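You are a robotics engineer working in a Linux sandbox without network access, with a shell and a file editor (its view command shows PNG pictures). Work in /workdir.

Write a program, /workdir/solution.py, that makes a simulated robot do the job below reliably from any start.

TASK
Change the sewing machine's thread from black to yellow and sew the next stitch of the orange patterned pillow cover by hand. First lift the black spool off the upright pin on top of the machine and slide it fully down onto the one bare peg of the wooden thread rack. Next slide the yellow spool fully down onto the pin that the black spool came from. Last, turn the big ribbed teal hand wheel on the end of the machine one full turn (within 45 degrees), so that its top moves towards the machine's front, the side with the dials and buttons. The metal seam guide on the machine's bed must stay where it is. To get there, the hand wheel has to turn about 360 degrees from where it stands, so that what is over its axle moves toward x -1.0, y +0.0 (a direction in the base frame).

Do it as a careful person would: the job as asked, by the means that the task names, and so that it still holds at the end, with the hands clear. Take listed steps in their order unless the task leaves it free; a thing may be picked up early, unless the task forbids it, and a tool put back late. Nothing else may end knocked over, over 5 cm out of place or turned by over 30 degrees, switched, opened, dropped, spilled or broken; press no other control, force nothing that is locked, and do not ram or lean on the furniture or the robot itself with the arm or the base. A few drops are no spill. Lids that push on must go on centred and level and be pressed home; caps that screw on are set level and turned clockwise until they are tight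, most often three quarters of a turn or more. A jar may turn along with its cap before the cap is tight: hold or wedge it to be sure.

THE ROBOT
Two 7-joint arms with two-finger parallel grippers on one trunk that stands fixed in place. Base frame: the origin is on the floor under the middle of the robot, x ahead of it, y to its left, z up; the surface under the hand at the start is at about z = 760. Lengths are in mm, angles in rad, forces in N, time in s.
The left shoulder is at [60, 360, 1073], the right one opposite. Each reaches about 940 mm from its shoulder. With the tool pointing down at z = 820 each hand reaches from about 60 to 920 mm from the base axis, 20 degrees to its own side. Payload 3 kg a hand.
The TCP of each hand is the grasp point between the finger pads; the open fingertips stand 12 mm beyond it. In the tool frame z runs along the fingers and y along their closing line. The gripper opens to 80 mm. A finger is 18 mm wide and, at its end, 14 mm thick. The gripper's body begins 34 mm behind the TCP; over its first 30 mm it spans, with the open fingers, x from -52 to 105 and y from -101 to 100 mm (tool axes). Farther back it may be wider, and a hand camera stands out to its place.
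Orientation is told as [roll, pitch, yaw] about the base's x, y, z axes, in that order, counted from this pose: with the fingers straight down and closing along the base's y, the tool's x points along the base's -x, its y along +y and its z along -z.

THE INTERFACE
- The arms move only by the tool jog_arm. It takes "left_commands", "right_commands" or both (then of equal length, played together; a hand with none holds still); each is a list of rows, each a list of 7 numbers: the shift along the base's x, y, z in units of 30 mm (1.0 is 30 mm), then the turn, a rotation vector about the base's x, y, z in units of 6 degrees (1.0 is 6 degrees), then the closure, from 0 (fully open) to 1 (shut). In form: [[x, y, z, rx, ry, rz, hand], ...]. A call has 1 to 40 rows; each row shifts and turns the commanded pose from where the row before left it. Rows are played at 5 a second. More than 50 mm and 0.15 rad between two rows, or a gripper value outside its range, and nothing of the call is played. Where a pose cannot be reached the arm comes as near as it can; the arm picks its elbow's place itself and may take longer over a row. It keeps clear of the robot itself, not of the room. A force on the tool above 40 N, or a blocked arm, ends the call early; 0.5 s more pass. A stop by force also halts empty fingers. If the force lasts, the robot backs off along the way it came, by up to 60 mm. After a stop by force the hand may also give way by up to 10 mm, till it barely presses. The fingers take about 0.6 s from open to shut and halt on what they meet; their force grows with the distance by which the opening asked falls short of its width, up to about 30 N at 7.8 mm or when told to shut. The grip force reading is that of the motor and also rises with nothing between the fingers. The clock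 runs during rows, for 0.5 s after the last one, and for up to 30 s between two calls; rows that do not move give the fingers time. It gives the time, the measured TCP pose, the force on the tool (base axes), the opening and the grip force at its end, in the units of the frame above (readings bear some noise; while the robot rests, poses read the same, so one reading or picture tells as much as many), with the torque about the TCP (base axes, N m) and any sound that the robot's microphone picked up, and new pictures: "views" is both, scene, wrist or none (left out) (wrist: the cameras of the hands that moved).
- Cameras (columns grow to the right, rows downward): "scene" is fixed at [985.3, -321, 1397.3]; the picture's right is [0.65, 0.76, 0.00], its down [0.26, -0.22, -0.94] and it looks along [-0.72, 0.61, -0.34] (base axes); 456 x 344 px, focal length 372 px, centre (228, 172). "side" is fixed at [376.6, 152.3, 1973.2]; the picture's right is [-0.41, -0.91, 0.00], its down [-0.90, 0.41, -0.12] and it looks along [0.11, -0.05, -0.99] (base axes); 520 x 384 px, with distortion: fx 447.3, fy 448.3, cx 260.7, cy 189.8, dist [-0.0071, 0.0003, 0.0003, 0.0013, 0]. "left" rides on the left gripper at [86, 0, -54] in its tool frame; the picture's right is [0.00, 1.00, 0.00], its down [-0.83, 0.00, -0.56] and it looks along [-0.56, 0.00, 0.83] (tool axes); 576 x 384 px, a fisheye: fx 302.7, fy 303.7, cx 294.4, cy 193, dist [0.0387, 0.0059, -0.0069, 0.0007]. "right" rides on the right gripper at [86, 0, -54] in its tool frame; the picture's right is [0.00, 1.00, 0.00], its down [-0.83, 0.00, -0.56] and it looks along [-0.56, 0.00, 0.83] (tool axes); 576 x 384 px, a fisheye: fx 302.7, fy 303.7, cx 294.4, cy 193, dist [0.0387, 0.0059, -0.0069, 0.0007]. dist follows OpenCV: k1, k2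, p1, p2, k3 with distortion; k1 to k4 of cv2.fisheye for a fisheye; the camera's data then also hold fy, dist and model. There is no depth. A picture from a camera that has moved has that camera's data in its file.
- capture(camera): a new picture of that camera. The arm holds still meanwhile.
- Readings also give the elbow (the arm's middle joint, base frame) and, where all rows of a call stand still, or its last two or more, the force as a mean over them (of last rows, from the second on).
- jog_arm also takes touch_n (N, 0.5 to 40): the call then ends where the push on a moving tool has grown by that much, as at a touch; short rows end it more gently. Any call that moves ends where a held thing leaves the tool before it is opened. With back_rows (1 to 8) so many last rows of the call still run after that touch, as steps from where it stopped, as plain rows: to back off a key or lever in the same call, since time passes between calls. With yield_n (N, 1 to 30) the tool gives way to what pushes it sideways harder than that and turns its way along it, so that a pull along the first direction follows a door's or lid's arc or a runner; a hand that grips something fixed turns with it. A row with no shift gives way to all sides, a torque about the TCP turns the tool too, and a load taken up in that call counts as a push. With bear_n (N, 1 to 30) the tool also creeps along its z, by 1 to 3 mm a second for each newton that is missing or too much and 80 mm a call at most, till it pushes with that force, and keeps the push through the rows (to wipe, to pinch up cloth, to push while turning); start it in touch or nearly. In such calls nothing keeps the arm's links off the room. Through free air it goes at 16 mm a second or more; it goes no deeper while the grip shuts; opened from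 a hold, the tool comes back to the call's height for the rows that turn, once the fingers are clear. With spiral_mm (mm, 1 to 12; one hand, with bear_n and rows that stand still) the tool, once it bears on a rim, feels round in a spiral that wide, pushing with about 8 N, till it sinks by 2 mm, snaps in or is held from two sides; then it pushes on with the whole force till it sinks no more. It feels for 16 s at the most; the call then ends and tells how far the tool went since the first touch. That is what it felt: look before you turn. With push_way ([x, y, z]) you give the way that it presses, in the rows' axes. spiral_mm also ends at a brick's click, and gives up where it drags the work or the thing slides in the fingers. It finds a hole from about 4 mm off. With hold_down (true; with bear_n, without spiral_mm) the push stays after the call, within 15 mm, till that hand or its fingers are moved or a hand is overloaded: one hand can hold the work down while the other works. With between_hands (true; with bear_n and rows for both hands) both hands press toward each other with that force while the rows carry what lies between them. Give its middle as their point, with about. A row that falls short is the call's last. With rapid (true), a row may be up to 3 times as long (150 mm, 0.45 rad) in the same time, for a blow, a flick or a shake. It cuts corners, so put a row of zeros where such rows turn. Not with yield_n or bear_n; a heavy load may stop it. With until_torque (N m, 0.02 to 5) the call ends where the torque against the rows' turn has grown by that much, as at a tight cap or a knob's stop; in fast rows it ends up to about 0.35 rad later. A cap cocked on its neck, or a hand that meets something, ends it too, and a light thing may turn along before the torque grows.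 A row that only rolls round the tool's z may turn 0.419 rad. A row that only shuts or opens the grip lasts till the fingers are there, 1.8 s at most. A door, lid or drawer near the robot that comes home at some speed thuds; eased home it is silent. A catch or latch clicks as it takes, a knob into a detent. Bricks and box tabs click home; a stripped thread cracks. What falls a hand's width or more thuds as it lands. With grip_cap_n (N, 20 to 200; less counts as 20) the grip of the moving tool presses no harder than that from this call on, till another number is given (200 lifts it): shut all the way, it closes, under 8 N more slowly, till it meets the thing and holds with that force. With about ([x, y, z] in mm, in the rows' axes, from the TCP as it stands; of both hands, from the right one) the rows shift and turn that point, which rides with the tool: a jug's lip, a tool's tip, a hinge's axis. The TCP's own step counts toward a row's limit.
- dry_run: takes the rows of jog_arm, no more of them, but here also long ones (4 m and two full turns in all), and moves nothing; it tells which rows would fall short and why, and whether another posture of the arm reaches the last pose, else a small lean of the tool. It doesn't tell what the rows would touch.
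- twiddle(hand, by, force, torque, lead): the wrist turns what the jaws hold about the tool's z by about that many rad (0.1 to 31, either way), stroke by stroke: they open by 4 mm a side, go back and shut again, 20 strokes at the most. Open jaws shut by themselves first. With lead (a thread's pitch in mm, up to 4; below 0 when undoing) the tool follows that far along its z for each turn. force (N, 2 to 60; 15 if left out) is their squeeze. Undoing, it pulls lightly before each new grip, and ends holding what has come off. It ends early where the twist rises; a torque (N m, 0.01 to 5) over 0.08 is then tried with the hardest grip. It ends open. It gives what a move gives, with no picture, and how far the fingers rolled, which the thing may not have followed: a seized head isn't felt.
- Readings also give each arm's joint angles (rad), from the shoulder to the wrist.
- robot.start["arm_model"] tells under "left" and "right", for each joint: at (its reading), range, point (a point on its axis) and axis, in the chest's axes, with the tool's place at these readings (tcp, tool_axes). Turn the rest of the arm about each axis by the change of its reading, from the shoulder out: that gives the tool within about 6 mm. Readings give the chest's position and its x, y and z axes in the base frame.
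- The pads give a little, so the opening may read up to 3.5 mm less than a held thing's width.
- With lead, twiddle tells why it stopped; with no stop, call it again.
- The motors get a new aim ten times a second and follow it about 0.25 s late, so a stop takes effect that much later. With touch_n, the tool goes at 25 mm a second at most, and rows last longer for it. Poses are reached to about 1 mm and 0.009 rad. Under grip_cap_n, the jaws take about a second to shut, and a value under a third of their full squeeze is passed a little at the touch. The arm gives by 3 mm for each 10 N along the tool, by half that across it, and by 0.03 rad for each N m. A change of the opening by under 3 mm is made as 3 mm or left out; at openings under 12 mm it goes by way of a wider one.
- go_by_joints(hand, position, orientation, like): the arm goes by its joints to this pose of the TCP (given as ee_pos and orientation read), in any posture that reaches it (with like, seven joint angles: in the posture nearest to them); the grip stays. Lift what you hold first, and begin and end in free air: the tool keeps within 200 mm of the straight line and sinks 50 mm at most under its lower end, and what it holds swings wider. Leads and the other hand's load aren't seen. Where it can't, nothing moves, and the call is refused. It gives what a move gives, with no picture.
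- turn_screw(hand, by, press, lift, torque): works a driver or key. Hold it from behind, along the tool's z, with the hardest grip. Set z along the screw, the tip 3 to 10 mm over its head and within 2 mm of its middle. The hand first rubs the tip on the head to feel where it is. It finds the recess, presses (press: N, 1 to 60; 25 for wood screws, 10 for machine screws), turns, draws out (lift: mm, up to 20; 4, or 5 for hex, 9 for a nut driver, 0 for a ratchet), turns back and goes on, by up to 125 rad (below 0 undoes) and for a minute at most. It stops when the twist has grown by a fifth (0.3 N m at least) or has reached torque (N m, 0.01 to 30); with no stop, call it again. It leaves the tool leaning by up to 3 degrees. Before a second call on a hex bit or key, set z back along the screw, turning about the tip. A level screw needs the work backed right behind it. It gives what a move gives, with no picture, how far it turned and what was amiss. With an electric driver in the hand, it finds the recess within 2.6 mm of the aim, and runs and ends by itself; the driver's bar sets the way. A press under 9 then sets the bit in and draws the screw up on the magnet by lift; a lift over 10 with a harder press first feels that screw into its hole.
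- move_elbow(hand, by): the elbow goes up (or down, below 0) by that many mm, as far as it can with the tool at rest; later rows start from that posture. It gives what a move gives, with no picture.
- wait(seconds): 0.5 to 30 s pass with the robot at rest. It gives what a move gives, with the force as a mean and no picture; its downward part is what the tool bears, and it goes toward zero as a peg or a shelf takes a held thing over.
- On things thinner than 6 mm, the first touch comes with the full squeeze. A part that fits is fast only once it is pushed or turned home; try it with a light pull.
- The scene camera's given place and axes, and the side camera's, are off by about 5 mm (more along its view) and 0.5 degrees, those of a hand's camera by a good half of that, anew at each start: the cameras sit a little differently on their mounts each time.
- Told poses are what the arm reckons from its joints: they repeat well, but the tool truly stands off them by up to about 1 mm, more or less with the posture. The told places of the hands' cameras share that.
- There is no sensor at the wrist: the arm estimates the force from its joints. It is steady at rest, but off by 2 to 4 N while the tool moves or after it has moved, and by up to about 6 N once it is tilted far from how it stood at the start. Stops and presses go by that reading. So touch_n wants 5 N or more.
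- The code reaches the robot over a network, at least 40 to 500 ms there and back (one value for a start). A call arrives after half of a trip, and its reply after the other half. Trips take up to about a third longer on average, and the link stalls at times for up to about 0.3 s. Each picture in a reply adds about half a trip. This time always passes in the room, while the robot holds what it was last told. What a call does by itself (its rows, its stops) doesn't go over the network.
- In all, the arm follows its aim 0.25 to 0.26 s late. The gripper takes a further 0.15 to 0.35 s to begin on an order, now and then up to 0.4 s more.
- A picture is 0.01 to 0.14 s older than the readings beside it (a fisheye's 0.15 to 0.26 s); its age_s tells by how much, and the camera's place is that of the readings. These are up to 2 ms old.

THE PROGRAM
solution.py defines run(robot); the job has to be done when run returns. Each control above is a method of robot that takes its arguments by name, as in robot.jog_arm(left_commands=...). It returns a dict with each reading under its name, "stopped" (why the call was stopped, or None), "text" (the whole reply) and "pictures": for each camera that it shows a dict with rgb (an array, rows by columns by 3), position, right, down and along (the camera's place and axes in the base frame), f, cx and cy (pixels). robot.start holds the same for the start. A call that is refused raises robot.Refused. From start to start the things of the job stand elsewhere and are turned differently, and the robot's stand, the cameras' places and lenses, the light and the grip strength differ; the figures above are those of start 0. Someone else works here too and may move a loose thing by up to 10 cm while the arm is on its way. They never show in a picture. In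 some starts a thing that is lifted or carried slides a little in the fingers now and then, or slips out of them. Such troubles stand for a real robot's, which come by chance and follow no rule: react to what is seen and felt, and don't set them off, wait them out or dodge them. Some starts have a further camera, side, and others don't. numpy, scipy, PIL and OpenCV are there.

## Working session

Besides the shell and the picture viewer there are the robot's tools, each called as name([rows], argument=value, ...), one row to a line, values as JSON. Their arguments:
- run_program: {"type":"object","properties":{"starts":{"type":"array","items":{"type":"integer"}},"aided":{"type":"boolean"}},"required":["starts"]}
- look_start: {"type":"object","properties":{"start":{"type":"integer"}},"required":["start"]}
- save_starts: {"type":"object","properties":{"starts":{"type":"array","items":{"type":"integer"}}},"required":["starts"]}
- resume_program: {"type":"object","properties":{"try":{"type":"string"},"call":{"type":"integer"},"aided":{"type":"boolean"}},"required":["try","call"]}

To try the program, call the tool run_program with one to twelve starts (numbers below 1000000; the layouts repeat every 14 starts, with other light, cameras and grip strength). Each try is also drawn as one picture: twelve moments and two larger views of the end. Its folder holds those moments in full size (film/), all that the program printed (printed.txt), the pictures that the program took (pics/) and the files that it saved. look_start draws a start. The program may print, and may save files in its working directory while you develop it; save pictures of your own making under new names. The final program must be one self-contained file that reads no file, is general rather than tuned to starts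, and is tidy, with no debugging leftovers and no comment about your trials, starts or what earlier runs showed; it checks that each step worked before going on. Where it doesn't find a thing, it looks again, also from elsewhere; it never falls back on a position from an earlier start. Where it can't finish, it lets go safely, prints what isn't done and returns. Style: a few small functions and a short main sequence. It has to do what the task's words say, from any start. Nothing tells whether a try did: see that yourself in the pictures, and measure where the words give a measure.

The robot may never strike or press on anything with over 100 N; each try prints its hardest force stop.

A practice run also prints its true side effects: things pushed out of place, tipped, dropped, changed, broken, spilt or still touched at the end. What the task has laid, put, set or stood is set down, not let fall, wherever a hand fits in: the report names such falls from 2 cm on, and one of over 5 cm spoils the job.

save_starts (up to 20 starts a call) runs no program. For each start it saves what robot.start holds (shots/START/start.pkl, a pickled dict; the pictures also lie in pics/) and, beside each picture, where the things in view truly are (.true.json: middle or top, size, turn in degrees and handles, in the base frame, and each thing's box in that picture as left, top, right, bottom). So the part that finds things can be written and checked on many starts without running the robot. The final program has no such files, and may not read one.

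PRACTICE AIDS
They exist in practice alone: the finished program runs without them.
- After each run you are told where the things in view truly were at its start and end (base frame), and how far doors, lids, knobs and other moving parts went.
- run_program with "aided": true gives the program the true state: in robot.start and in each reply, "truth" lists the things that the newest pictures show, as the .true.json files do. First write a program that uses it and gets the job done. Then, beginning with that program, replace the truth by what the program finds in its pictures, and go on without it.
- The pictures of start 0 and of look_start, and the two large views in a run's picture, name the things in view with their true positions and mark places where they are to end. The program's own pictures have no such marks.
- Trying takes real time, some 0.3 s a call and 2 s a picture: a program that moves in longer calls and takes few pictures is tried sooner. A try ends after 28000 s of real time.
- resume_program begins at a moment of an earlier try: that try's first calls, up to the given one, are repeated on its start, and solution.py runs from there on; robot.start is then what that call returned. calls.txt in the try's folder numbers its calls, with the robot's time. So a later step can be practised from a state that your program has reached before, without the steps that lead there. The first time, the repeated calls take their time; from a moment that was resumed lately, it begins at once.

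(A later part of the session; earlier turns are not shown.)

```bash
cd /workdir && cat build.py shim.py drop.py ed.py t14.py
```

```text
import sys
src=open('main.py').read()
if sys.argv[1]=='final':
    src=''.join(l for l in src.splitlines(True) if not l.rstrip().endswith('# DBG'))
else:
    src+=open('shim.py').read()+''.join(open(f).read() for f in sys.argv[2:])
compile(src,'solution.py','exec'); open('solution.py','w').write(src)


# ---- dev shim
import pickle, time
np.set_printoptions(precision=2, suppress=True, linewidth=200)
_TXT = open('out.txt', 'w'); _LOG = []; _FITS = []
def _fmt(a): return '%.2f' % a if isinstance(a, (float, np.floating)) else str(a)
def trace(*a, views=None, edges=None):
    if views:
        _FITS.append((a[0], [(v.picture.get('n'), v.pixels(edges(v.eye)[:, 0])) for v in views]))
        a = a + ('fit#%d' % (len(_FITS) - 1),)
    print('   ', *map(_fmt, a), file=_TXT, flush=True)
def trace_move(h, goal):
    r = h.reply; n = ''
    if r.get('pictures') and h.side in r['pictures']:
        r['pictures'][h.side]['n'] = len(_LOG); n = 'pic%d' % len(_LOG)
        _LOG.append(dict(tag=n, pic=r['pictures'][h.side], p=h.place, R=h.axes, mount=h.mount, hold=h.hold, truth=r.get('truth'), w=h.reading('grip_width')))
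    print(h.side[0], r['clock'], goal.round(1), (h.place - goal[:3]).round(1), 'F', h.reading('force'), 'w', h.reading('grip_width'), n, (r['stopped'] or '')[:70], file=_TXT, flush=True)
_run = run
def run(robot):
    t = time.time()
    try:
        _run(robot)
    finally:
        pickle.dump(_LOG, open('log.pkl', 'wb')); pickle.dump(_FITS, open('fits.pkl', 'wb'))
        trace('real', time.time() - t, 'cpu', time.process_time())


# ---- dev: induced drops
_run2 = run
class _Dropper:
    def __init__(s, robot):
        s.robot, s.start, s.Refused, s.dry_run = robot, robot.start, robot.Refused, robot.dry_run
        rng = np.random.default_rng(int(abs(sum(robot.start['left_ee_pos'])) * 10) + 1)
        k = rng.integers(4)
        s.at = {'black spool': rng.uniform(90, 800) if k != 0 else 1e9, 'yellow spool': rng.uniform(30, 680) if k in (0, 1) else 1e9}
        trace('DROP PLAN', s.at)
    def jog_arm(s, **k):
        h = _HANDS[0]
        if 'left_commands' in k and h.hold is not None:
            rows = np.array(k['left_commands']); d = 30 * np.cumsum(length(rows[:, :3])); name = h.spool.name
            if d[-1] > s.at[name]:
                n = int(np.argmax(d > s.at[name])); s.at[name] = 1e9
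                rows = np.concatenate([rows, np.tile([0, 0, 0, 0, 0, 0, 1.], (3, 1))])[:n + 3][:40]; rows[n:, 6] = 0.66
                s.robot.jog_arm(left_commands=rows.tolist())
                r = dict(s.robot.jog_arm(left_commands=[[0, 0, 0, 0, 0, 0, 1]] * 3)); r['stopped'] = 'INDUCED DROP'
                return r
            s.at[name] -= d[-1]
        return s.robot.jog_arm(**k)
_HANDS = []
_init = Hand.__init__
def _init2(s, *a):
    _init(s, *a); _HANDS.append(s)
Hand.__init__ = _init2
def run(robot):
    _run2(_Dropper(robot))
s=open('main.py').read()
def rep(a,b,n=1):
    global s
    assert s.count(a)>=1,a
    if n==1: assert s.count(a)==1,(s.count(a),a)
    s=s.replace(a,b)
def between(a,b,new):
    global s
    i=s.index(a); j=s.index(b,i); s=s[:i]+new+s[j:]
def done():
    import ast; ast.parse(s); open('main.py','w').write(s)
import sys,time
src=open('main.py').read(); exec(src)
np.set_printoptions(precision=0,suppress=True,linewidth=220)
G=[]
def trace(*a,**k):
    if a[0]=='GRASP': G.append('%s gap %.1f'%(a[1][3:],a[2][0]))
def trace_move(*a): pass
def measure_hold(*a): pass
class R:
    class Refused(Exception): pass
    def __init__(s,p):
        s.p=np.array(p,float); s.R=DOWN.copy(); s.w=80; s.n=0; s.start=s.rep(); s.stop=21
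    def rep(s): return dict(left_ee_pos=s.p.copy(),left_orientation=Rotation.from_matrix(s.R@DOWN).as_euler('xyz'),left_grip_width=s.w,stopped=None,pictures={},text='')
    def dry_run(s,**k): return dict(text='every row is in reach')
    def jog_arm(s,left_commands,**k):
        for r in np.array(left_commands):
            s.p+=30*r[:3]; s.R=Rotation.from_rotvec(6*r[3:6],degrees=True).as_matrix()@s.R; s.n+=1
            if r[6]==1: s.w=56 if s.w>55 else 21
            else: s.w=80*(1-r[6])
        return s.rep()
Hand.view=lambda s:None
def case(pin,c,a,yel=None):
    room=mk(pin); rb=R([450,200,1240]); hand=Hand(rb,'left',room); sp=room.black; sp.pose=np.r_[c,28*heading(a)@X]; t=time.time(); G.clear(); res=''
    if yel is not None: room.yellow.pose=standing_on(np.r_[yel,760])
    try:
        for _ in range(3):
            pick_up(hand,sp)
            if upright(hand.held_pose()): res+=' DONE'; break
            put_down(hand); res+=' %s'%(sp.pose-np.r_[pin[:2],0,0,0,0])
    except Trouble as e: res+=' FAIL %s held=%s'%(e,hand.hold is not None)
    print(pin[:2],c-np.r_[pin[:2],0],'%3.0f'%a,G[:1],res,'%.0fs'%(time.time()-t),flush=True)
def mk(pin):
    room=Room(); room.pin.seat=pin; room.rack=np.r_[pin[:2]+[-292,-272],830]; room.bare_site=2; room.peg.seat=room.sites()[2]-56*Z; return room
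if __name__=='__main__':
  rng=np.random.default_rng(int(sys.argv[1]))
  if sys.argv[1]=='0':
    case(np.array([722,272,1054.]),np.array([426.5,10.4,784]),116.5,(496,393)); case(np.array([672,272,1054.]),np.array([384.2,65,784.5]),71,(483,435)); case(np.array([672,322,1054.]),np.array([419.6,81,786]),6,(467,320)); case(np.array([672,272,1054.]),np.array([436,253,770]),64)
  for k in range(int(sys.argv[2])):
    pin=np.array([rng.choice([622,672,722]),rng.choice([222,272,322]),1054.]); room=mk(pin)
    while 1:
        floor=rng.choice([760,760,840,1054,774,774]); c=np.r_[pin[:2]+[rng.uniform(-420,20),rng.uniform(-420,300)],floor+10.4]; a=rng.uniform(0,180)
        end=28*heading(a)@X; P=c+np.outer([-.63,0,.63],end); yel=pin[:2]+[rng.uniform(-245,-180),rng.uniform(-70,190)]
        if room.distance(P).min()>10.3 and abs(room.distance(c-10.4*Z))<.1 and length(c[:2]-yel)>45: break
    case(pin,c,a,yel)
```

```bash
cd /workdir && cat t12.py t13.py; nproc; (timeout 500 python t14.py 1 30 2>&1 | cut -c1-200); awk 'length>120{print FILENAME": "FNR": "length}' main.py; python -m pyflakes main.py 2>&1 | grep -v "trace" | head
```

```text
import pickle,json,glob,time,re
src=open('main.py').read(); exec(src)
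np.set_printoptions(precision=2,suppress=True,linewidth=200)
def trace(*a,**k): pass
PIN={}
for i in range(14):
    T=json.load(open(f'shots/{i}/pics/000_left.true.json'))['things']
    PIN[i]=np.array([t['top'] for t in T if t['name']=='spool pin'][0])
print(PIN[0])
items=[(f's{i}',pickle.load(open(f'shots/{i}/start.pkl','rb'))['pictures']['left'],PIN[i%14]) for i in range(20)]
for r in sorted(glob.glob('runs/008*')):
    L=pickle.load(open(r+'/log.pkl','rb'))
    items+=[(r[-3:]+f':{k}',L[k]['pic'],PIN[int(r[-3:])%14]) for k in (0,1)]
for name,pic,pin in items:
    room=Room(); v=View(pic,np.zeros(6)); t=time.time()
    G=spool_guesses(v,room,black,v.eye+200*X,400)
    G=[(foot(p)-pin,*machine_heading(v,foot(p),np.arange(-180,180,.25))) for p in G if upright(p) and p[2]>1054]
    good=[g for g in G if length(g[0])<25]; bad=[g for g in G if length(g[0])>=25]
    print(name,'%.1fs'%(time.time()-t),[(g[0].round(),round(float(g[1]),1),round(float(g[2]),2)) for g in good],'bad',sorted([round(float(g[2]),2) for g in bad])[::-1][:3])
import sys,pickle,itertools,time
src=open('main.py').read(); exec(src)
np.set_printoptions(precision=2,suppress=True,linewidth=220)
S=[]
def trace(*a,**k):
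    if a[0]=='HOLD': S.append(a[2])
D=pickle.load(open('held.pkl','rb'))
TILT={('103',2):-10,('105',2):-10,('109',2):0}
class H(Hand):
    def __init__(s,l,hold,col): s.l=l; s.hold=hold; s.spool=Spool('x',col)
    place=property(lambda s:s.l['p']); axes=property(lambda s:s.l['R'])
for key,grp in itertools.groupby(D,lambda d:(d['run'],d['g'])):
    grp=list(grp); grp=grp[::max(1,len(grp)//4)][:5]; E=[]; S.clear(); t=time.time()
    for d in grp:
        l=d['l']; v=View(l['pic'],l['mount']); h=d['ref'].copy()
        if key in TILT: a=np.radians(TILT[key]); h[3:]=28*np.array([np.sin(a),0,-np.cos(a)])
        for sl in (0,5,14):
            hand=H(l,h+np.r_[sl*Z@l['R'],0,0,0],globals()[d['col']])
            try: measure_hold(hand,v); E.append(foot(hand.hold)-foot(h))
            except Trouble: E.append([99,99,99])
    E=np.array(E); print(key,d['col'],len(E),'med',np.median(E,0),'maxdev',np.abs(E-np.median(E,0)).max(0),'sup %.2f'%min(S),'%.1fs'%((time.time()-t)/len(E)),flush=True)
2
[672. 272.] [-307.  129.  770.] 126 ['[  0.   0. -54.  44.  18.] gap 4.4']  [-315.  220.  769.  -28.   -0.    0.] [-280.  220.  787.    0.   -0.   28.] DONE 10s
[622. 222.] [-290.  134.  770.]  95 ['[  0.  20. -73.  49.  20.] gap 1.7']  [-280.   60.  769.   28.   -0.   -0.] [-280.   60.  787.    0.    0.   28.] DONE 10s
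[722. 272.] [-115.  -45.  850.]  56 []  FAIL the left arm has no clear way held=False 4s
[722. 222.] [ -86. -161.  770.] 115 []  FAIL the left arm has no clear way held=False 5s
[722. 322.] [-151. -396.  770.]  34 ['[  0. -20.  34.  44.   4.] gap 1.7']  [-315.   20.  787.   -0.    0.   28.] DONE 5s
[672. 272.] [  -1. -309.  770.]  92 ['[  0.   0. -88.  44.  18.] gap 4.4']  [-280.  -20.  769.  -28.    0.    0.] [-315.   20.  787.   -0.   -0.   28.] DONE 10s
[722. 222.] [ -31. -192.  770.]   4 []  FAIL the left arm has no clear way held=False 4s
[672. 222.] [-390. -362.  770.]  49 ['[ 0.  0. 37. 49. 19.] gap 4.4']  [-315.  -20.  769.   28.    0.    0.] [-280.   20.  787.   -0.    0.   28.] DONE 11s
[622. 222.] [-295.  174.  770.] 134 ['[  0.  20. -58.  49.  21.] gap 1.7']  [-315.  260.  769.   28.    0.    0.] [-280.  340.  787.    0.   -0.   28.] DONE 13s
[672. 322.] [-181. -112.  770.]  22 ['[ 0.  0. 10. 49. 19.] gap 2.4']  [-280.  -20.  769.   28.    0.    0.] [-315.   60.  787.    0.   -0.   28.] DONE 9s
[672. 272.] [-215. -223.  770.]  52 ['[ 0. 20. 40. 49. 21.] gap 1.7']  [-280.  -20.  769.   28.    0.   -0.] [-280.   60.  787.    0.    0.   28.] DONE 10s
[722. 322.] [-266.  281.  770.]  31 ['[  0. -20.  31.  44.   4.] gap 1.7']  [-280.  260.  787.   -0.   -0.   28.] DONE 5s
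[672. 272.] [-328.  294.  770.] 131 ['[  0. -20. -49.  44.   5.] gap 1.7']  [-315.  300.  787.   -0.    0.   28.] DONE 5s
[672. 322.] [-173.  140.  770.] 167 ['[  0. -20. -13.  44.   4.] gap 1.7']  [-280.  140.  787.    0.    0.   28.] DONE 6s
[622. 322.] [-282. -236.  784.] 134 ['[  0.   0. -34.  49.  26.] gap -0.2']  FAIL the left arm has no clear way held=True 6s
[672. 272.] [-233.  -35.  770.]  79 ['[ 0.  0. 79. 44. 18.] gap 4.4']  [-315.  -20.  769.   28.   -0.    0.] [-315.  180.  787.    0.   -0.   28.] DONE 10s
[622. 222.] [-272.   76.  770.]  39 ['[ 0. 20. 51. 49. 21.] gap 1.7']  [-315.  140.  769.   28.   -0.   -0.] [-315.  180.  787.    0.    0.   28.] DONE 10s
[672. 222.] [-384.   48.  770.]  66 ['[ 0. 45. 66. 44. 20.] gap -0.2']  [-315.  100.  769.   24.   14.    0.] [-280.   20.  769.  -28.   -0.    0.] [-280.   20.  787.   -0.    0.   28.] 16s
[672. 322.] [ -38. -180.  770.]  57 []  FAIL the left arm has no clear way held=False 6s
[622. 322.] [-224. -341.  770.]  98 ['[ 0. 20.  8. 79. 23.] gap 0.3']  [-280.  -20.  769.  -28.   -0.   -0.] [-280.  180.  769.   28.   -0.    0.] [-315.  260.  769.   28.   -0.    0.] 16s
[622. 272.] [-303.  222.  770.] 163 ['[  0.   0. -17.  44.  18.] gap 4.4']  [-280.  140.  769.  -28.   -0.    0.] [-280.   60.  769.  -28.   -0.    0.] [-280.  140.  787.   -0.   -0.   28.] 15s
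[722. 222.] [-336.  271.  770.] 145 ['[  0. -20. -35.  44.   4.] gap 1.7']  [-315.  300.  787.    0.   -0.   28.] DONE 5s
[672. 322.] [-245. -268.  784.]  76 ['[   0.    0. -104.   44.   25.] gap 0.4']  [-280.  -20.  769.   28.   -0.    0.] [-315.   60.  787.    0.   -0.   28.] DONE 11s
[622. 222.] [-94. 279. 770.]   1 []  FAIL the left arm has no clear way held=False 4s
[672. 222.] [-195.  103.  770.] 137 ['[  0.   0. -18.  54.  21.] gap -0.4']  [-280.   60.  769.  -28.    0.    0.] [-280.   60.  787.   -0.   -0.   28.] DONE 10s
[622. 322.] [-413. -104.  770.]   9 ['[ 0. 45.  9. 44. 20.] gap -0.2']  [-315.  100.  769.   24.   14.    0.] [-315.  180.  787.   -0.    0.   28.] DONE 12s
[622. 222.] [-318.  268.  770.]  35 ['[   0.  -20. -145.   44.    5.] gap 1.7']  [-315.   60.  787.    0.    0.   28.] DONE 6s
[722. 272.] [-363.  -91.  770.] 178 ['[ 0.  0. -2. 44. 17.] gap 4.4']  [-315.  -20.  769.  -28.    0.    0.] [-280.  -20.  787.   -0.    0.   28.] DONE 10s
[672. 322.] [-280.  121.  770.]  64 ['[   0.  -20. -116.   44.    5.] gap 1.7']  [-280.  140.  787.    0.   -0.   28.] DONE 5s
[722. 322.] [ -40. -202.  770.]  58 ['[  0. -20.  58.  44.   5.] gap 1.7']  [-315.   60.  787.   -0.   -0.   28.] DONE 7s
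python3.13: No module named pyflakes
```

```bash
cd /workdir && sed -i 's/for p in G if upright(p)/for _,p in G if upright(p)/' t12.py && (timeout 280 python t12.py 2>&1 | cut -c1-160 | head -46) & (cd /workdir && timeout 500 python t13.py 2>&1 | cut -c1-160 | head -30); wait
```

```text
[ 622.  322. 1054.]
s0 1.1s [(array([-5., -2.,  0.]), -1.0, 0.89)] bad [0.12, 0.08, 0.08]
s1 0.9s [(array([-2.,  4.,  0.]), -0.4, 0.85)] bad [0.22, 0.2, 0.09]
s2 1.2s [(array([ 3., -2.,  0.]), -0.9, 0.77)] bad [0.13]
s3 1.2s [(array([-2.,  1.,  0.]), 1.6, 0.76)] bad [0.13]
s4 1.2s [(array([-2., -7.,  0.]), -0.5, 0.85), (array([-5., -7.,  0.]), -2.3, 0.84)] bad [0.16]
s5 1.0s [(array([-8., -4.,  0.]), 0.3, 0.85)] bad [0.04, 0.0, 0.0]
s6 0.9s [(array([-2.,  1.,  0.]), -0.4, 0.81)] bad [0.33, 0.21]
s7 1.4s [(array([-2., -0.,  0.]), -0.3, 0.96)] bad [0.16]
s8 1.0s [(array([ 3., -0.,  0.]), -0.0, 0.75)] bad [0.09]
s9 0.9s [(array([ 0., -2.,  0.]), 0.4, 0.87)] bad [0.18, 0.09, 0.08]
s10 1.0s [(array([-1., -5.,  0.]), 1.1, 0.89)] bad [0.15, 0.12]
s11 1.0s [(array([-0.,  1.,  0.]), 0.5, 0.81)] bad [0.18, 0.17]
s12 1.5s [(array([-2.,  0.,  0.]), 0.2, 0.88)] bad [0.16]
s13 1.1s [(array([-1., -1.,  0.]), 0.3, 0.89)] bad []
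s14 1.1s [(array([-4., -1.,  0.]), 0.3, 0.83)] bad [0.18]
s15 0.9s [(array([-2., -2.,  0.]), 0.8, 0.85)] bad [0.2, 0.11, 0.09]
s16 0.9s [(array([ 1., -1.,  0.]), 0.1, 0.89)] bad [0.06, 0.05, 0.04]
s17 0.9s [(array([-2., -3.,  0.]), 1.2, 0.8)] bad []
s18 0.9s [(array([-4., -2.,  0.]), 0.3, 0.82)] bad [0.17, 0.04]
s19 1.4s [(array([-6., -6.,  0.]), 0.8, 0.82)] bad [0.18]
101:0 1.3s [] bad [0.16]
101:1 1.3s [(array([-8.,  7.,  0.]), 0.4, 0.85), (array([-8.,  7.,  0.]), 0.4, 0.85)] bad [0.2]
102:0 1.0s [(array([ 2., -0.,  0.]), 0.6, 0.88)] bad [0.2, 0.16]
102:1 1.9s [] bad [0.03]
103:0 1.7s [(array([0., 0., 0.]), -0.3, 0.88)] bad [0.18, 0.14]
103:1 2.6s [(array([3., 3., 0.]), -0.7, 0.6), (array([-3.,  3.,  0.]), -5.4, 0.56)] bad [0.22, 0.13, 0.08]
104:0 0.9s [] bad [0.22]
104:1 0.9s [] bad [0.35]
105:0 1.2s [(array([ 3., -4.,  0.]), -1.6, 0.95)] bad [0.17]
105:1 1.9s [] bad [0.35, 0.05]
106:0 1.4s [] bad [0.1]
106:1 2.1s [] bad [0.27]
107:0 1.5s [(array([1., 4., 0.]), -1.3, 0.73)] bad [0.2, 0.12]
107:1 2.1s [] bad [0.15, 0.02]
108:0 1.2s [(array([-2.,  1.,  0.]), -1.3, 0.84)] bad [0.15]
108:1 2.0s [] bad []
109:0 1.1s [(array([0., 1., 0.]), -2.6, 0.84)] bad [0.12]
109:1 2.1s [] bad [0.14]
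110:0 1.2s [(array([-3., -2.,  0.]), -2.6, 0.91)] bad [0.14]
110:1 2.1s [] bad []
111:0 1.1s [(array([-5., -0.,  0.]), 1.6, 0.71)] bad [0.16]
111:1 1.7s [] bad []
113:0 1.3s [(array([-4.,  2.,  0.]), 0.7, 0.42), (array([-10.,  -1.,   0.]), -1.9, 0.45)] bad [0.17]
113:1 1.4s [] bad []
('rt0', 1) black 15 med [-0.17  0.54 -0.38] maxdev [0.33 0.44 0.25] sup 0.94 1.7s
('rt0', 2) yellow 12 med [ 0.59  0.24 -0.02] maxdev [0.17 0.28 0.22] sup 0.81 2.4s
('101', 1) black 15 med [ 0.35  0.63 -0.21] maxdev [0.52 0.22 0.34] sup 0.96 1.7s
('101', 2) yellow 12 med [ 0.36  0.77 -0.06] maxdev [0.1  0.13 0.2 ] sup 0.88 1.1s
('102', 1) black 15 med [ 0.05  0.32 -0.38] maxdev [0.52 0.43 0.22] sup 0.96 1.7s
('102', 2) yellow 12 med [0.22 0.16 0.16] maxdev [0.11 0.21 0.15] sup 0.89 0.9s
('103', 1) black 15 med [-0.47  0.53 -0.34] maxdev [0.16 0.28 0.24] sup 0.92 1.8s
('103', 2) yellow 15 med [ 0.28  0.72 -1.34] maxdev [0.41 0.57 0.43] sup 0.61 2.4s
('103', 3) yellow 12 med [-0.5   0.49 -0.51] maxdev [0.19 0.14 0.37] sup 0.88 0.9s
('105', 1) black 15 med [ 0.14  0.07 -0.18] maxdev [0.37 0.31 0.13] sup 0.99 1.7s
('105', 2) yellow 15 med [0.8  0.11 1.75] maxdev [0.11 0.47 0.1 ] sup 0.67 1.9s
('105', 3) yellow 12 med [ 1.24  0.07 -0.78] maxdev [0.12 0.2  0.15] sup 0.80 2.3s
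('107', 1) black 15 med [-0.35  0.6  -0.04] maxdev [0.28 0.13 0.16] sup 0.79 2.5s
('107', 2) yellow 12 med [ 0.69  0.77 -0.7 ] maxdev [0.12 0.13 0.29] sup 0.74 2.5s
('108', 1) black 15 med [-0.01  0.28 -0.2 ] maxdev [0.22 0.19 0.27] sup 0.95 1.8s
('108', 2) yellow 15 med [ 0.66  0.2  -0.13] maxdev [0.33 0.22 0.27] sup 0.84 1.3s
('109', 1) black 15 med [ 0.12  0.52 -0.12] maxdev [0.61 0.15 0.22] sup 0.82 2.5s
('109', 2) yellow 15 med [ 0.27  0.68 -3.2 ] maxdev [0.29 0.3  0.31] sup 0.65 2.4s
```

```bash
cd /workdir && cp main.py main_v4.py && python build.py dev drop.py
```

```text
(no output)
```

run_program(starts=[3,6,10,12])

```text
start 3: the program ran to its end; ended at 719 s after 977 calls; force stops 1, the hardest at 40 N; side effects: none; picture: runs/010_start3/film.png
truly, at the start (base frame, mm): thread spool middle [722.0, 322.0, 1082.0], turned -90.0 degrees; middle front peg of the thread rack top [406.0, 50.0, 773.0], turned -90.0 degrees; thread spool middle [530.0, 295.0, 788.0], turned -80.0 degrees; spool pin top [722.0, 322.0, 1054.0], turned -90.0 degrees; hand wheel middle [708.0, 190.0, 1006.0], turned to 0.0 degrees (shut 0.0, open 360.0); magnetic seam guide middle [708.0, 476.0, 846.0], turned -90.0 degrees; winder spindle middle [692.0, 254.0, 1062.0], turned to -0.0 degrees (shut 0.0, open 360.0); stitch pattern dial middle [651.0, 260.0, 1008.0], turned to -60.0 degrees (shut -60.0, open 60.0); speed slider middle [654.0, 402.0, 982.0], slid to 0.0 (shut 0.0, open 48.0); carrying handle middle [735.0, 415.0, 1060.0], turned to -0.0 degrees (shut 0.0, open 90.0); reverse button middle [658.0, 446.0, 981.0], slid to -0.0 (shut 0.0, open 4.0); sew button middle [658.0, 476.0, 981.0], slid to -0.0 (shut 0.0, open 4.0); thread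 tension dial middle [651.0, 545.0, 1008.0], turned to 0.0 degrees (shut -80.0, open 80.0); stitch length dial middle [652.0, 260.0, 916.0], turned to -30.0 degrees (shut -90.0, open 90.0)
truly, at the end (base frame, mm): thread spool middle [407.0, 456.0, 770.0], turned 91.0 degrees; middle front peg of the thread rack top [406.0, 50.0, 773.0], turned -90.0 degrees; thread spool middle [530.0, 295.0, 788.0], turned -80.0 degrees; spool pin top [722.0, 322.0, 1054.0], turned -90.0 degrees; hand wheel middle [708.0, 190.0, 1006.0], turned to 2.3 degrees (shut 0.0, open 360.0); magnetic seam guide middle [708.0, 476.0, 846.0], turned -90.0 degrees; accessory flap middle [601.0, 492.0, 804.0], turned to -0.0 degrees (shut 0.0, open 88.0); bobbin lid middle [675.0, 500.0, 839.0], turned to 0.1 degrees (shut 0.0, open 100.0); reverse button middle [658.0, 446.0, 981.0], slid to -0.0 (shut 0.0, open 4.0); sew button middle [658.0, 476.0, 981.0], slid to -0.0 (shut 0.0, open 4.0); speed slider middle [654.0, 402.0, 982.0], slid to 0.0 (shut 0.0, open 48.0); sewing machine middle [683.0, 388.0, 931.0], turned -90.0 degrees; needle bar middle [701.0, 498.0, 895.0], slid to -0.6 (shut -18.0, open 13.0); thread spool middle [406.0, 154.0, 802.0], turned -90.0 degrees; thread tension dial middle [651.0, 545.0, 1008.0], turned to 0.0 degrees (shut -80.0, open 80.0); thread spool middle [454.0, 154.0, 802.0], turned -90.0 degrees
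truly, parts that move: hand wheel turns from 0 (shut) to 360 (open) degrees: 0 at the start, 0 to 2.3 on the way, 2.3 at the end; winder spindle turns from 0 (shut) to 360 (open) degrees: -0 at the start, -0 to -0 on the way, -0 at the end; stitch pattern dial turns from -60 (shut) to 60 (open) degrees: -60 at the start, -60 to -60 on the way, -60 at the end; speed slider slides from 0 (shut) to 48 (open) mm: 0 at the start, 0 to 0 on the way, 0 at the end; carrying handle turns from 0 (shut) to 90 (open) degrees: -0 at the start, -0 to -0 on the way, -0 at the end; reverse button slides from 0 (shut) to 4 (open) mm: -0 at the start, -0 to -0 on the way, -0 at the end; sew button slides from 0 (shut) to 4 (open) mm: -0 at the start, -0 to -0 on the way, -0 at the end; thread tension dial turns from -80 (shut) to 80 (open) degrees: 0 at the start, 0 to 0 on the way, 0 at the end
Trying again: the spool is not in the fingers.
Stopped: the black spool could not be put on.
Could not withdraw: the left arm has no clear way.
Not done: black spool onto the rack; yellow spool onto the machine; one turn of the hand wheel.

start 6: the program ran to its end; ended at 341 s after 168 calls; force stops 0; side effects: spool black was dropped, not set down; picture: runs/010_start6/film.png
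truly, at the start (base frame, mm): thread spool middle [722.0, 272.0, 1082.0], turned -90.0 degrees; middle front peg of the thread rack top [406.0, 0.0, 773.0], turned -90.0 degrees; thread spool middle [496.0, 393.0, 788.0], turned 11.0 degrees; spool pin top [722.0, 272.0, 1054.0], turned -90.0 degrees; hand wheel middle [708.0, 140.0, 1006.0], turned to 0.0 degrees (shut 0.0, open 360.0); magnetic seam guide middle [708.0, 426.0, 846.0], turned -90.0 degrees; take-up lever middle [659.0, 461.0, 1018.0], slid to -0.0 (shut -38.0, open 2.0); carrying handle middle [735.0, 365.0, 1060.0], turned to -0.0 degrees (shut 0.0, open 90.0); thread tension dial middle [651.0, 495.0, 1008.0], turned to 0.0 degrees (shut -80.0, open 80.0); reverse button middle [658.0, 396.0, 981.0], slid to -0.0 (shut 0.0, open 4.0); sew button middle [658.0, 426.0, 981.0], slid to -0.0 (shut 0.0, open 4.0); speed slider middle [654.0, 352.0, 982.0], slid to 0.0 (shut 0.0, open 48.0); winder spindle middle [692.0, 204.0, 1062.0], turned to -0.0 degrees (shut 0.0, open 360.0); stitch pattern dial middle [651.0, 210.0, 1008.0], turned to -60.0 degrees (shut -60.0, open 60.0); presser foot lever middle [769.0, 460.0, 957.0], turned to -0.0 degrees (shut 0.0, open 70.0)
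truly, at the end (base frame, mm): thread spool middle [406.0, 0.0, 802.0], turned -158.0 degrees; middle front peg of the thread rack top [406.0, 0.0, 773.0], turned -90.0 degrees; thread spool middle [1218.0, 120.0, 770.0], turned 73.0 degrees; spool pin top [722.0, 272.0, 1054.0], turned -90.0 degrees; hand wheel middle [708.0, 140.0, 1006.0], turned to 0.9 degrees (shut 0.0, open 360.0); magnetic seam guide middle [708.0, 426.0, 846.0], turned -90.0 degrees; thread tension dial middle [651.0, 495.0, 1008.0], turned to 0.0 degrees (shut -80.0, open 80.0)
truly, parts that move: hand wheel turns from 0 (shut) to 360 (open) degrees: 0 at the start, 0 to 0.9 on the way, 0.9 at the end; take-up lever slides from -38 (shut) to 2 (open) mm: -0 at the start, -0.1 to -0 on the way, -0.1 at the end; carrying handle turns from 0 (shut) to 90 (open) degrees: -0 at the start, -0 to -0 on the way, -0 at the end; thread tension dial turns from -80 (shut) to 80 (open) degrees: 0 at the start, 0 to 0 on the way, 0 at the end; reverse button slides from 0 (shut) to 4 (open) mm: -0 at the start, -0 to -0 on the way, -0 at the end; sew button slides from 0 (shut) to 4 (open) mm: -0 at the start, -0 to -0 on the way, -0 at the end; speed slider slides from 0 (shut) to 48 (open) mm: 0 at the start, 0 to 0 on the way, 0 at the end; winder spindle turns from 0 (shut) to 360 (open) degrees: -0 at the start, -0 to -0 on the way, -0 at the end
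Trying again: the spool is not in the fingers.
Trying again: the spool is not in the fingers.
Stopped: the yellow spool was not found.
Not done: yellow spool onto the machine; one turn of the hand wheel.

start 10: the program ran to its end; ended at 250 s after 144 calls; force stops 0; side effects: spool black on the floor; spool black was dropped, not set down; picture: runs/010_start10/film.png
truly, at the start (base frame, mm): thread spool middle [672.0, 272.0, 1082.0], turned -90.0 degrees; middle front peg of the thread rack top [356.0, 0.0, 773.0], turned -90.0 degrees; thread spool middle [483.0, 435.0, 788.0], turned -128.0 degrees; spool pin top [672.0, 272.0, 1054.0], turned -90.0 degrees; hand wheel middle [658.0, 140.0, 1006.0], turned to 0.0 degrees (shut 0.0, open 360.0); magnetic seam guide middle [658.0, 426.0, 846.0], turned -90.0 degrees; winder spindle middle [642.0, 204.0, 1062.0], turned to -0.0 degrees (shut 0.0, open 360.0); carrying handle middle [685.0, 365.0, 1060.0], turned to -0.0 degrees (shut 0.0, open 90.0); stitch pattern dial middle [601.0, 210.0, 1008.0], turned to -60.0 degrees (shut -60.0, open 60.0); speed slider middle [604.0, 352.0, 982.0], slid to 0.0 (shut 0.0, open 48.0); reverse button middle [608.0, 396.0, 981.0], slid to -0.0 (shut 0.0, open 4.0); thread tension dial middle [601.0, 495.0, 1008.0], turned to 0.0 degrees (shut -80.0, open 80.0); sew button middle [608.0, 426.0, 981.0], slid to -0.0 (shut 0.0, open 4.0)
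truly, at the end (base frame, mm): thread spool middle [317.0, -380.0, 10.0], turned -59.0 degrees; middle front peg of the thread rack top [356.0, 0.0, 773.0], turned -90.0 degrees; thread spool middle [483.0, 435.0, 788.0], turned -128.0 degrees; spool pin top [672.0, 272.0, 1054.0], turned -90.0 degrees; hand wheel middle [658.0, 140.0, 1006.0], turned to 0.0 degrees (shut 0.0, open 360.0); magnetic seam guide middle [658.0, 426.0, 846.0], turned -90.0 degrees; thread tension dial middle [601.0, 495.0, 1008.0], turned to 0.0 degrees (shut -80.0, open 80.0); sew button middle [608.0, 426.0, 981.0], slid to -0.0 (shut 0.0, open 4.0)
truly, parts that move: hand wheel turns from 0 (shut) to 360 (open) degrees: 0 at the start, 0 to 0 on the way, 0 at the end; winder spindle turns from 0 (shut) to 360 (open) degrees: -0 at the start, -0 to -0 on the way, 0 at the end; carrying handle turns from 0 (shut) to 90 (open) degrees: -0 at the start, -0 to -0 on the way, -0 at the end; stitch pattern dial turns from -60 (shut) to 60 (open) degrees: -60 at the start, -60 to -60 on the way, -60 at the end; speed slider slides from 0 (shut) to 48 (open) mm: 0 at the start, 0 to 0 on the way, 0 at the end; reverse button slides from 0 (shut) to 4 (open) mm: -0 at the start, -0 to -0 on the way, -0 at the end; thread tension dial turns from -80 (shut) to 80 (open) degrees: 0 at the start, 0 to 0 on the way, 0 at the end; sew button slides from 0 (shut) to 4 (open) mm: -0 at the start, -0 to -0 on the way, -0 at the end
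Trying again: the spool is not in the fingers.
Stopped: the black spool was not found.
Not done: black spool onto the rack; yellow spool onto the machine; one turn of the hand wheel.

start 12: the program ran to its end; ended at 378 s after 195 calls; force stops 0; side effects: none; picture: runs/010_start12/film.png
truly, at the start (base frame, mm): thread spool middle [672.0, 272.0, 1082.0], turned -90.0 degrees; middle front peg of the thread rack top [356.0, 0.0, 773.0], turned -90.0 degrees; thread spool middle [476.0, 298.0, 788.0], turned -106.0 degrees; spool pin top [672.0, 272.0, 1054.0], turned -90.0 degrees; hand wheel middle [658.0, 140.0, 1006.0], turned to 0.0 degrees (shut 0.0, open 360.0); magnetic seam guide middle [658.0, 426.0, 846.0], turned -90.0 degrees; carrying handle middle [685.0, 365.0, 1060.0], turned to -0.0 degrees (shut 0.0, open 90.0); winder spindle middle [642.0, 204.0, 1062.0], turned to -0.0 degrees (shut 0.0, open 360.0); thread tension dial middle [601.0, 495.0, 1008.0], turned to 0.0 degrees (shut -80.0, open 80.0); speed slider middle [604.0, 352.0, 982.0], slid to 0.0 (shut 0.0, open 48.0); reverse button middle [608.0, 396.0, 981.0], slid to -0.0 (shut 0.0, open 4.0); stitch pattern dial middle [601.0, 210.0, 1008.0], turned to -60.0 degrees (shut -60.0, open 60.0); sew button middle [608.0, 426.0, 981.0], slid to -0.0 (shut 0.0, open 4.0)
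truly, at the end (base frame, mm): thread spool middle [356.0, 0.0, 802.0], turned -90.0 degrees; middle front peg of the thread rack top [356.0, 0.0, 773.0], turned -90.0 degrees; thread spool middle [672.0, 272.0, 1082.0], turned 170.0 degrees; spool pin top [672.0, 272.0, 1054.0], turned -90.0 degrees; hand wheel middle [658.0, 140.0, 1006.0], turned to 357.3 degrees (shut 0.0, open 360.0); magnetic seam guide middle [658.0, 426.0, 846.0], turned -90.0 degrees; thread tension dial middle [601.0, 495.0, 1008.0], turned to 0.0 degrees (shut -80.0, open 80.0); take-up lever middle [609.0, 461.0, 1019.0], slid to 0.3 (shut -38.0, open 2.0); sew button middle [608.0, 426.0, 981.0], slid to -0.0 (shut 0.0, open 4.0)
truly, parts that move: hand wheel turns from 0 (shut) to 360 (open) degrees: 0 at the start, 0 to 357.3 on the way, 357.3 at the end; carrying handle turns from 0 (shut) to 90 (open) degrees: -0 at the start, -0 to -0 on the way, -0 at the end; winder spindle turns from 0 (shut) to 360 (open) degrees: -0 at the start, -0 to -0 on the way, 0 at the end; thread tension dial turns from -80 (shut) to 80 (open) degrees: 0 at the start, 0 to 0 on the way, 0 at the end; speed slider slides from 0 (shut) to 48 (open) mm: 0 at the start, 0 to 0 on the way, 0 at the end; reverse button slides from 0 (shut) to 4 (open) mm: -0 at the start, -0 to -0 on the way, -0 at the end; stitch pattern dial turns from -60 (shut) to 60 (open) degrees: -60 at the start, -60 to -60 on the way, -60 at the end; sew button slides from 0 (shut) to 4 (open) mm: -0 at the start, -0 to -0 on the way, -0 at the end
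Trying again: the spool is not in the fingers.
Done.
```

```bash
cd /workdir; grep -n -E "GRASP|TROUBLE|INDUCED|DROP|HOLD|force|stopp" runs/010_start3/out.txt | cut -c1-170 | head -70
```

```text
1:    DROP PLAN {'black spool': 279.72594635991885, 'yellow spool': 1000000000.0}
44:    GRASP [ 722.3   320.95 1091.54    0.      0.      0.94   44.     -7.33] [11.6]
52:    HOLD [  0.37  -0.75   9.97   0.06   0.12 -28.  ] 1.00
54:l 82.1 [403.9  48.8 941.9   0.    0.    0.8] [124.  105.9 172.3] F [0.9 0.1 0.4] w 0.0  INDUCED DROP
55:    TROUBLE the spool is not in the fingers
71:    GRASP [496.77 216.97 775.18   0.   -20.   -67.41  53.8   21.85] [0.92]
74:l 113.2 [496.8 217.1 775.2   0.  -20.  -67.4] [-0.3 -0.3 -0.4] F [ 0.7 -1.4  1.3] w 53.4  stopped in row 7 (left hand): the force on the tool passed its limit a
95:    HOLD [-1.03 -0.67  4.68 26.41 -0.12 -9.29] 0.63
110:    GRASP [410.2  293.92 775.65   0.     0.     0.91  43.8   17.17] [3.75]
134:    HOLD [ 0.01 -1.05  5.35 28.   -0.29  0.06] 0.75
149:    GRASP [406.28 374.3  776.29   0.     0.     1.59  43.8   17.18] [4.39]
173:    HOLD [ 0.15 -0.96  5.98 28.   -0.22  0.05] 0.74
188:    GRASP [405.32 454.29 776.05   0.     0.     1.13  43.8   17.18] [4.14]
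212:    HOLD [ 0.4  -0.74  5.88 28.   -0.23  0.05] 0.76
227:    GRASP [406.63 375.38 776.37   0.     0.     1.23  43.8   17.18] [4.47]
251:    HOLD [ 0.24 -1.04  5.88 28.   -0.21 -0.01] 0.74
266:    GRASP [405.81 454.05 776.32   0.     0.     1.2   43.8   17.18] [4.41]
290:    HOLD [-0.35 -0.66  6.59 28.   -0.29 -0.15] 0.75
305:    GRASP [407.24 374.33 776.55   0.     0.     1.41  43.8   17.18] [4.65]
329:    HOLD [ 1.05 -0.64  9.27 28.   -0.25 -0.04] 0.82
344:    GRASP [405.76 454.59 776.06   0.     0.     1.56  43.8   17.18] [4.15]
368:    HOLD [ 0.05 -0.77  5.13 28.   -0.33 -0.07] 0.74
383:    GRASP [407.57 374.66 775.64   0.     0.     1.66  43.8   17.18] [3.74]
407:    HOLD [ 0.32 -0.92  4.47 28.   -0.23 -0.02] 0.72
422:    GRASP [405.65 454.62 776.15   0.     0.     1.27  43.8   17.18] [4.25]
446:    HOLD [-0.24 -0.94  5.77 28.   -0.4  -0.12] 0.72
461:    GRASP [406.89 374.84 776.19   0.     0.     1.53  43.8   17.18] [4.28]
485:    HOLD [ 0.13 -0.79  5.71 28.   -0.31 -0.12] 0.74
500:    GRASP [405.89 454.68 775.82   0.     0.     1.51  43.8   17.18] [3.92]
524:    HOLD [ 0.27 -0.99  4.93 28.   -0.16 -0.05] 0.73
539:    GRASP [405.68 374.88 776.19   0.     0.     1.27  43.8   17.18] [4.29]
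563:    HOLD [ 0.3  -0.75  5.29 28.   -0.28 -0.06] 0.75
578:    GRASP [406.41 454.79 775.82   0.     0.     1.52  43.8   17.18] [3.92]
602:    HOLD [-0.05 -0.92  7.61 28.   -0.31 -0.15] 0.75
617:    GRASP [407.46 374.96 776.04   0.     0.     1.64  43.8   17.18] [4.14]
641:    HOLD [ 0.64 -0.67  5.9  28.   -0.38 -0.14] 0.74
```

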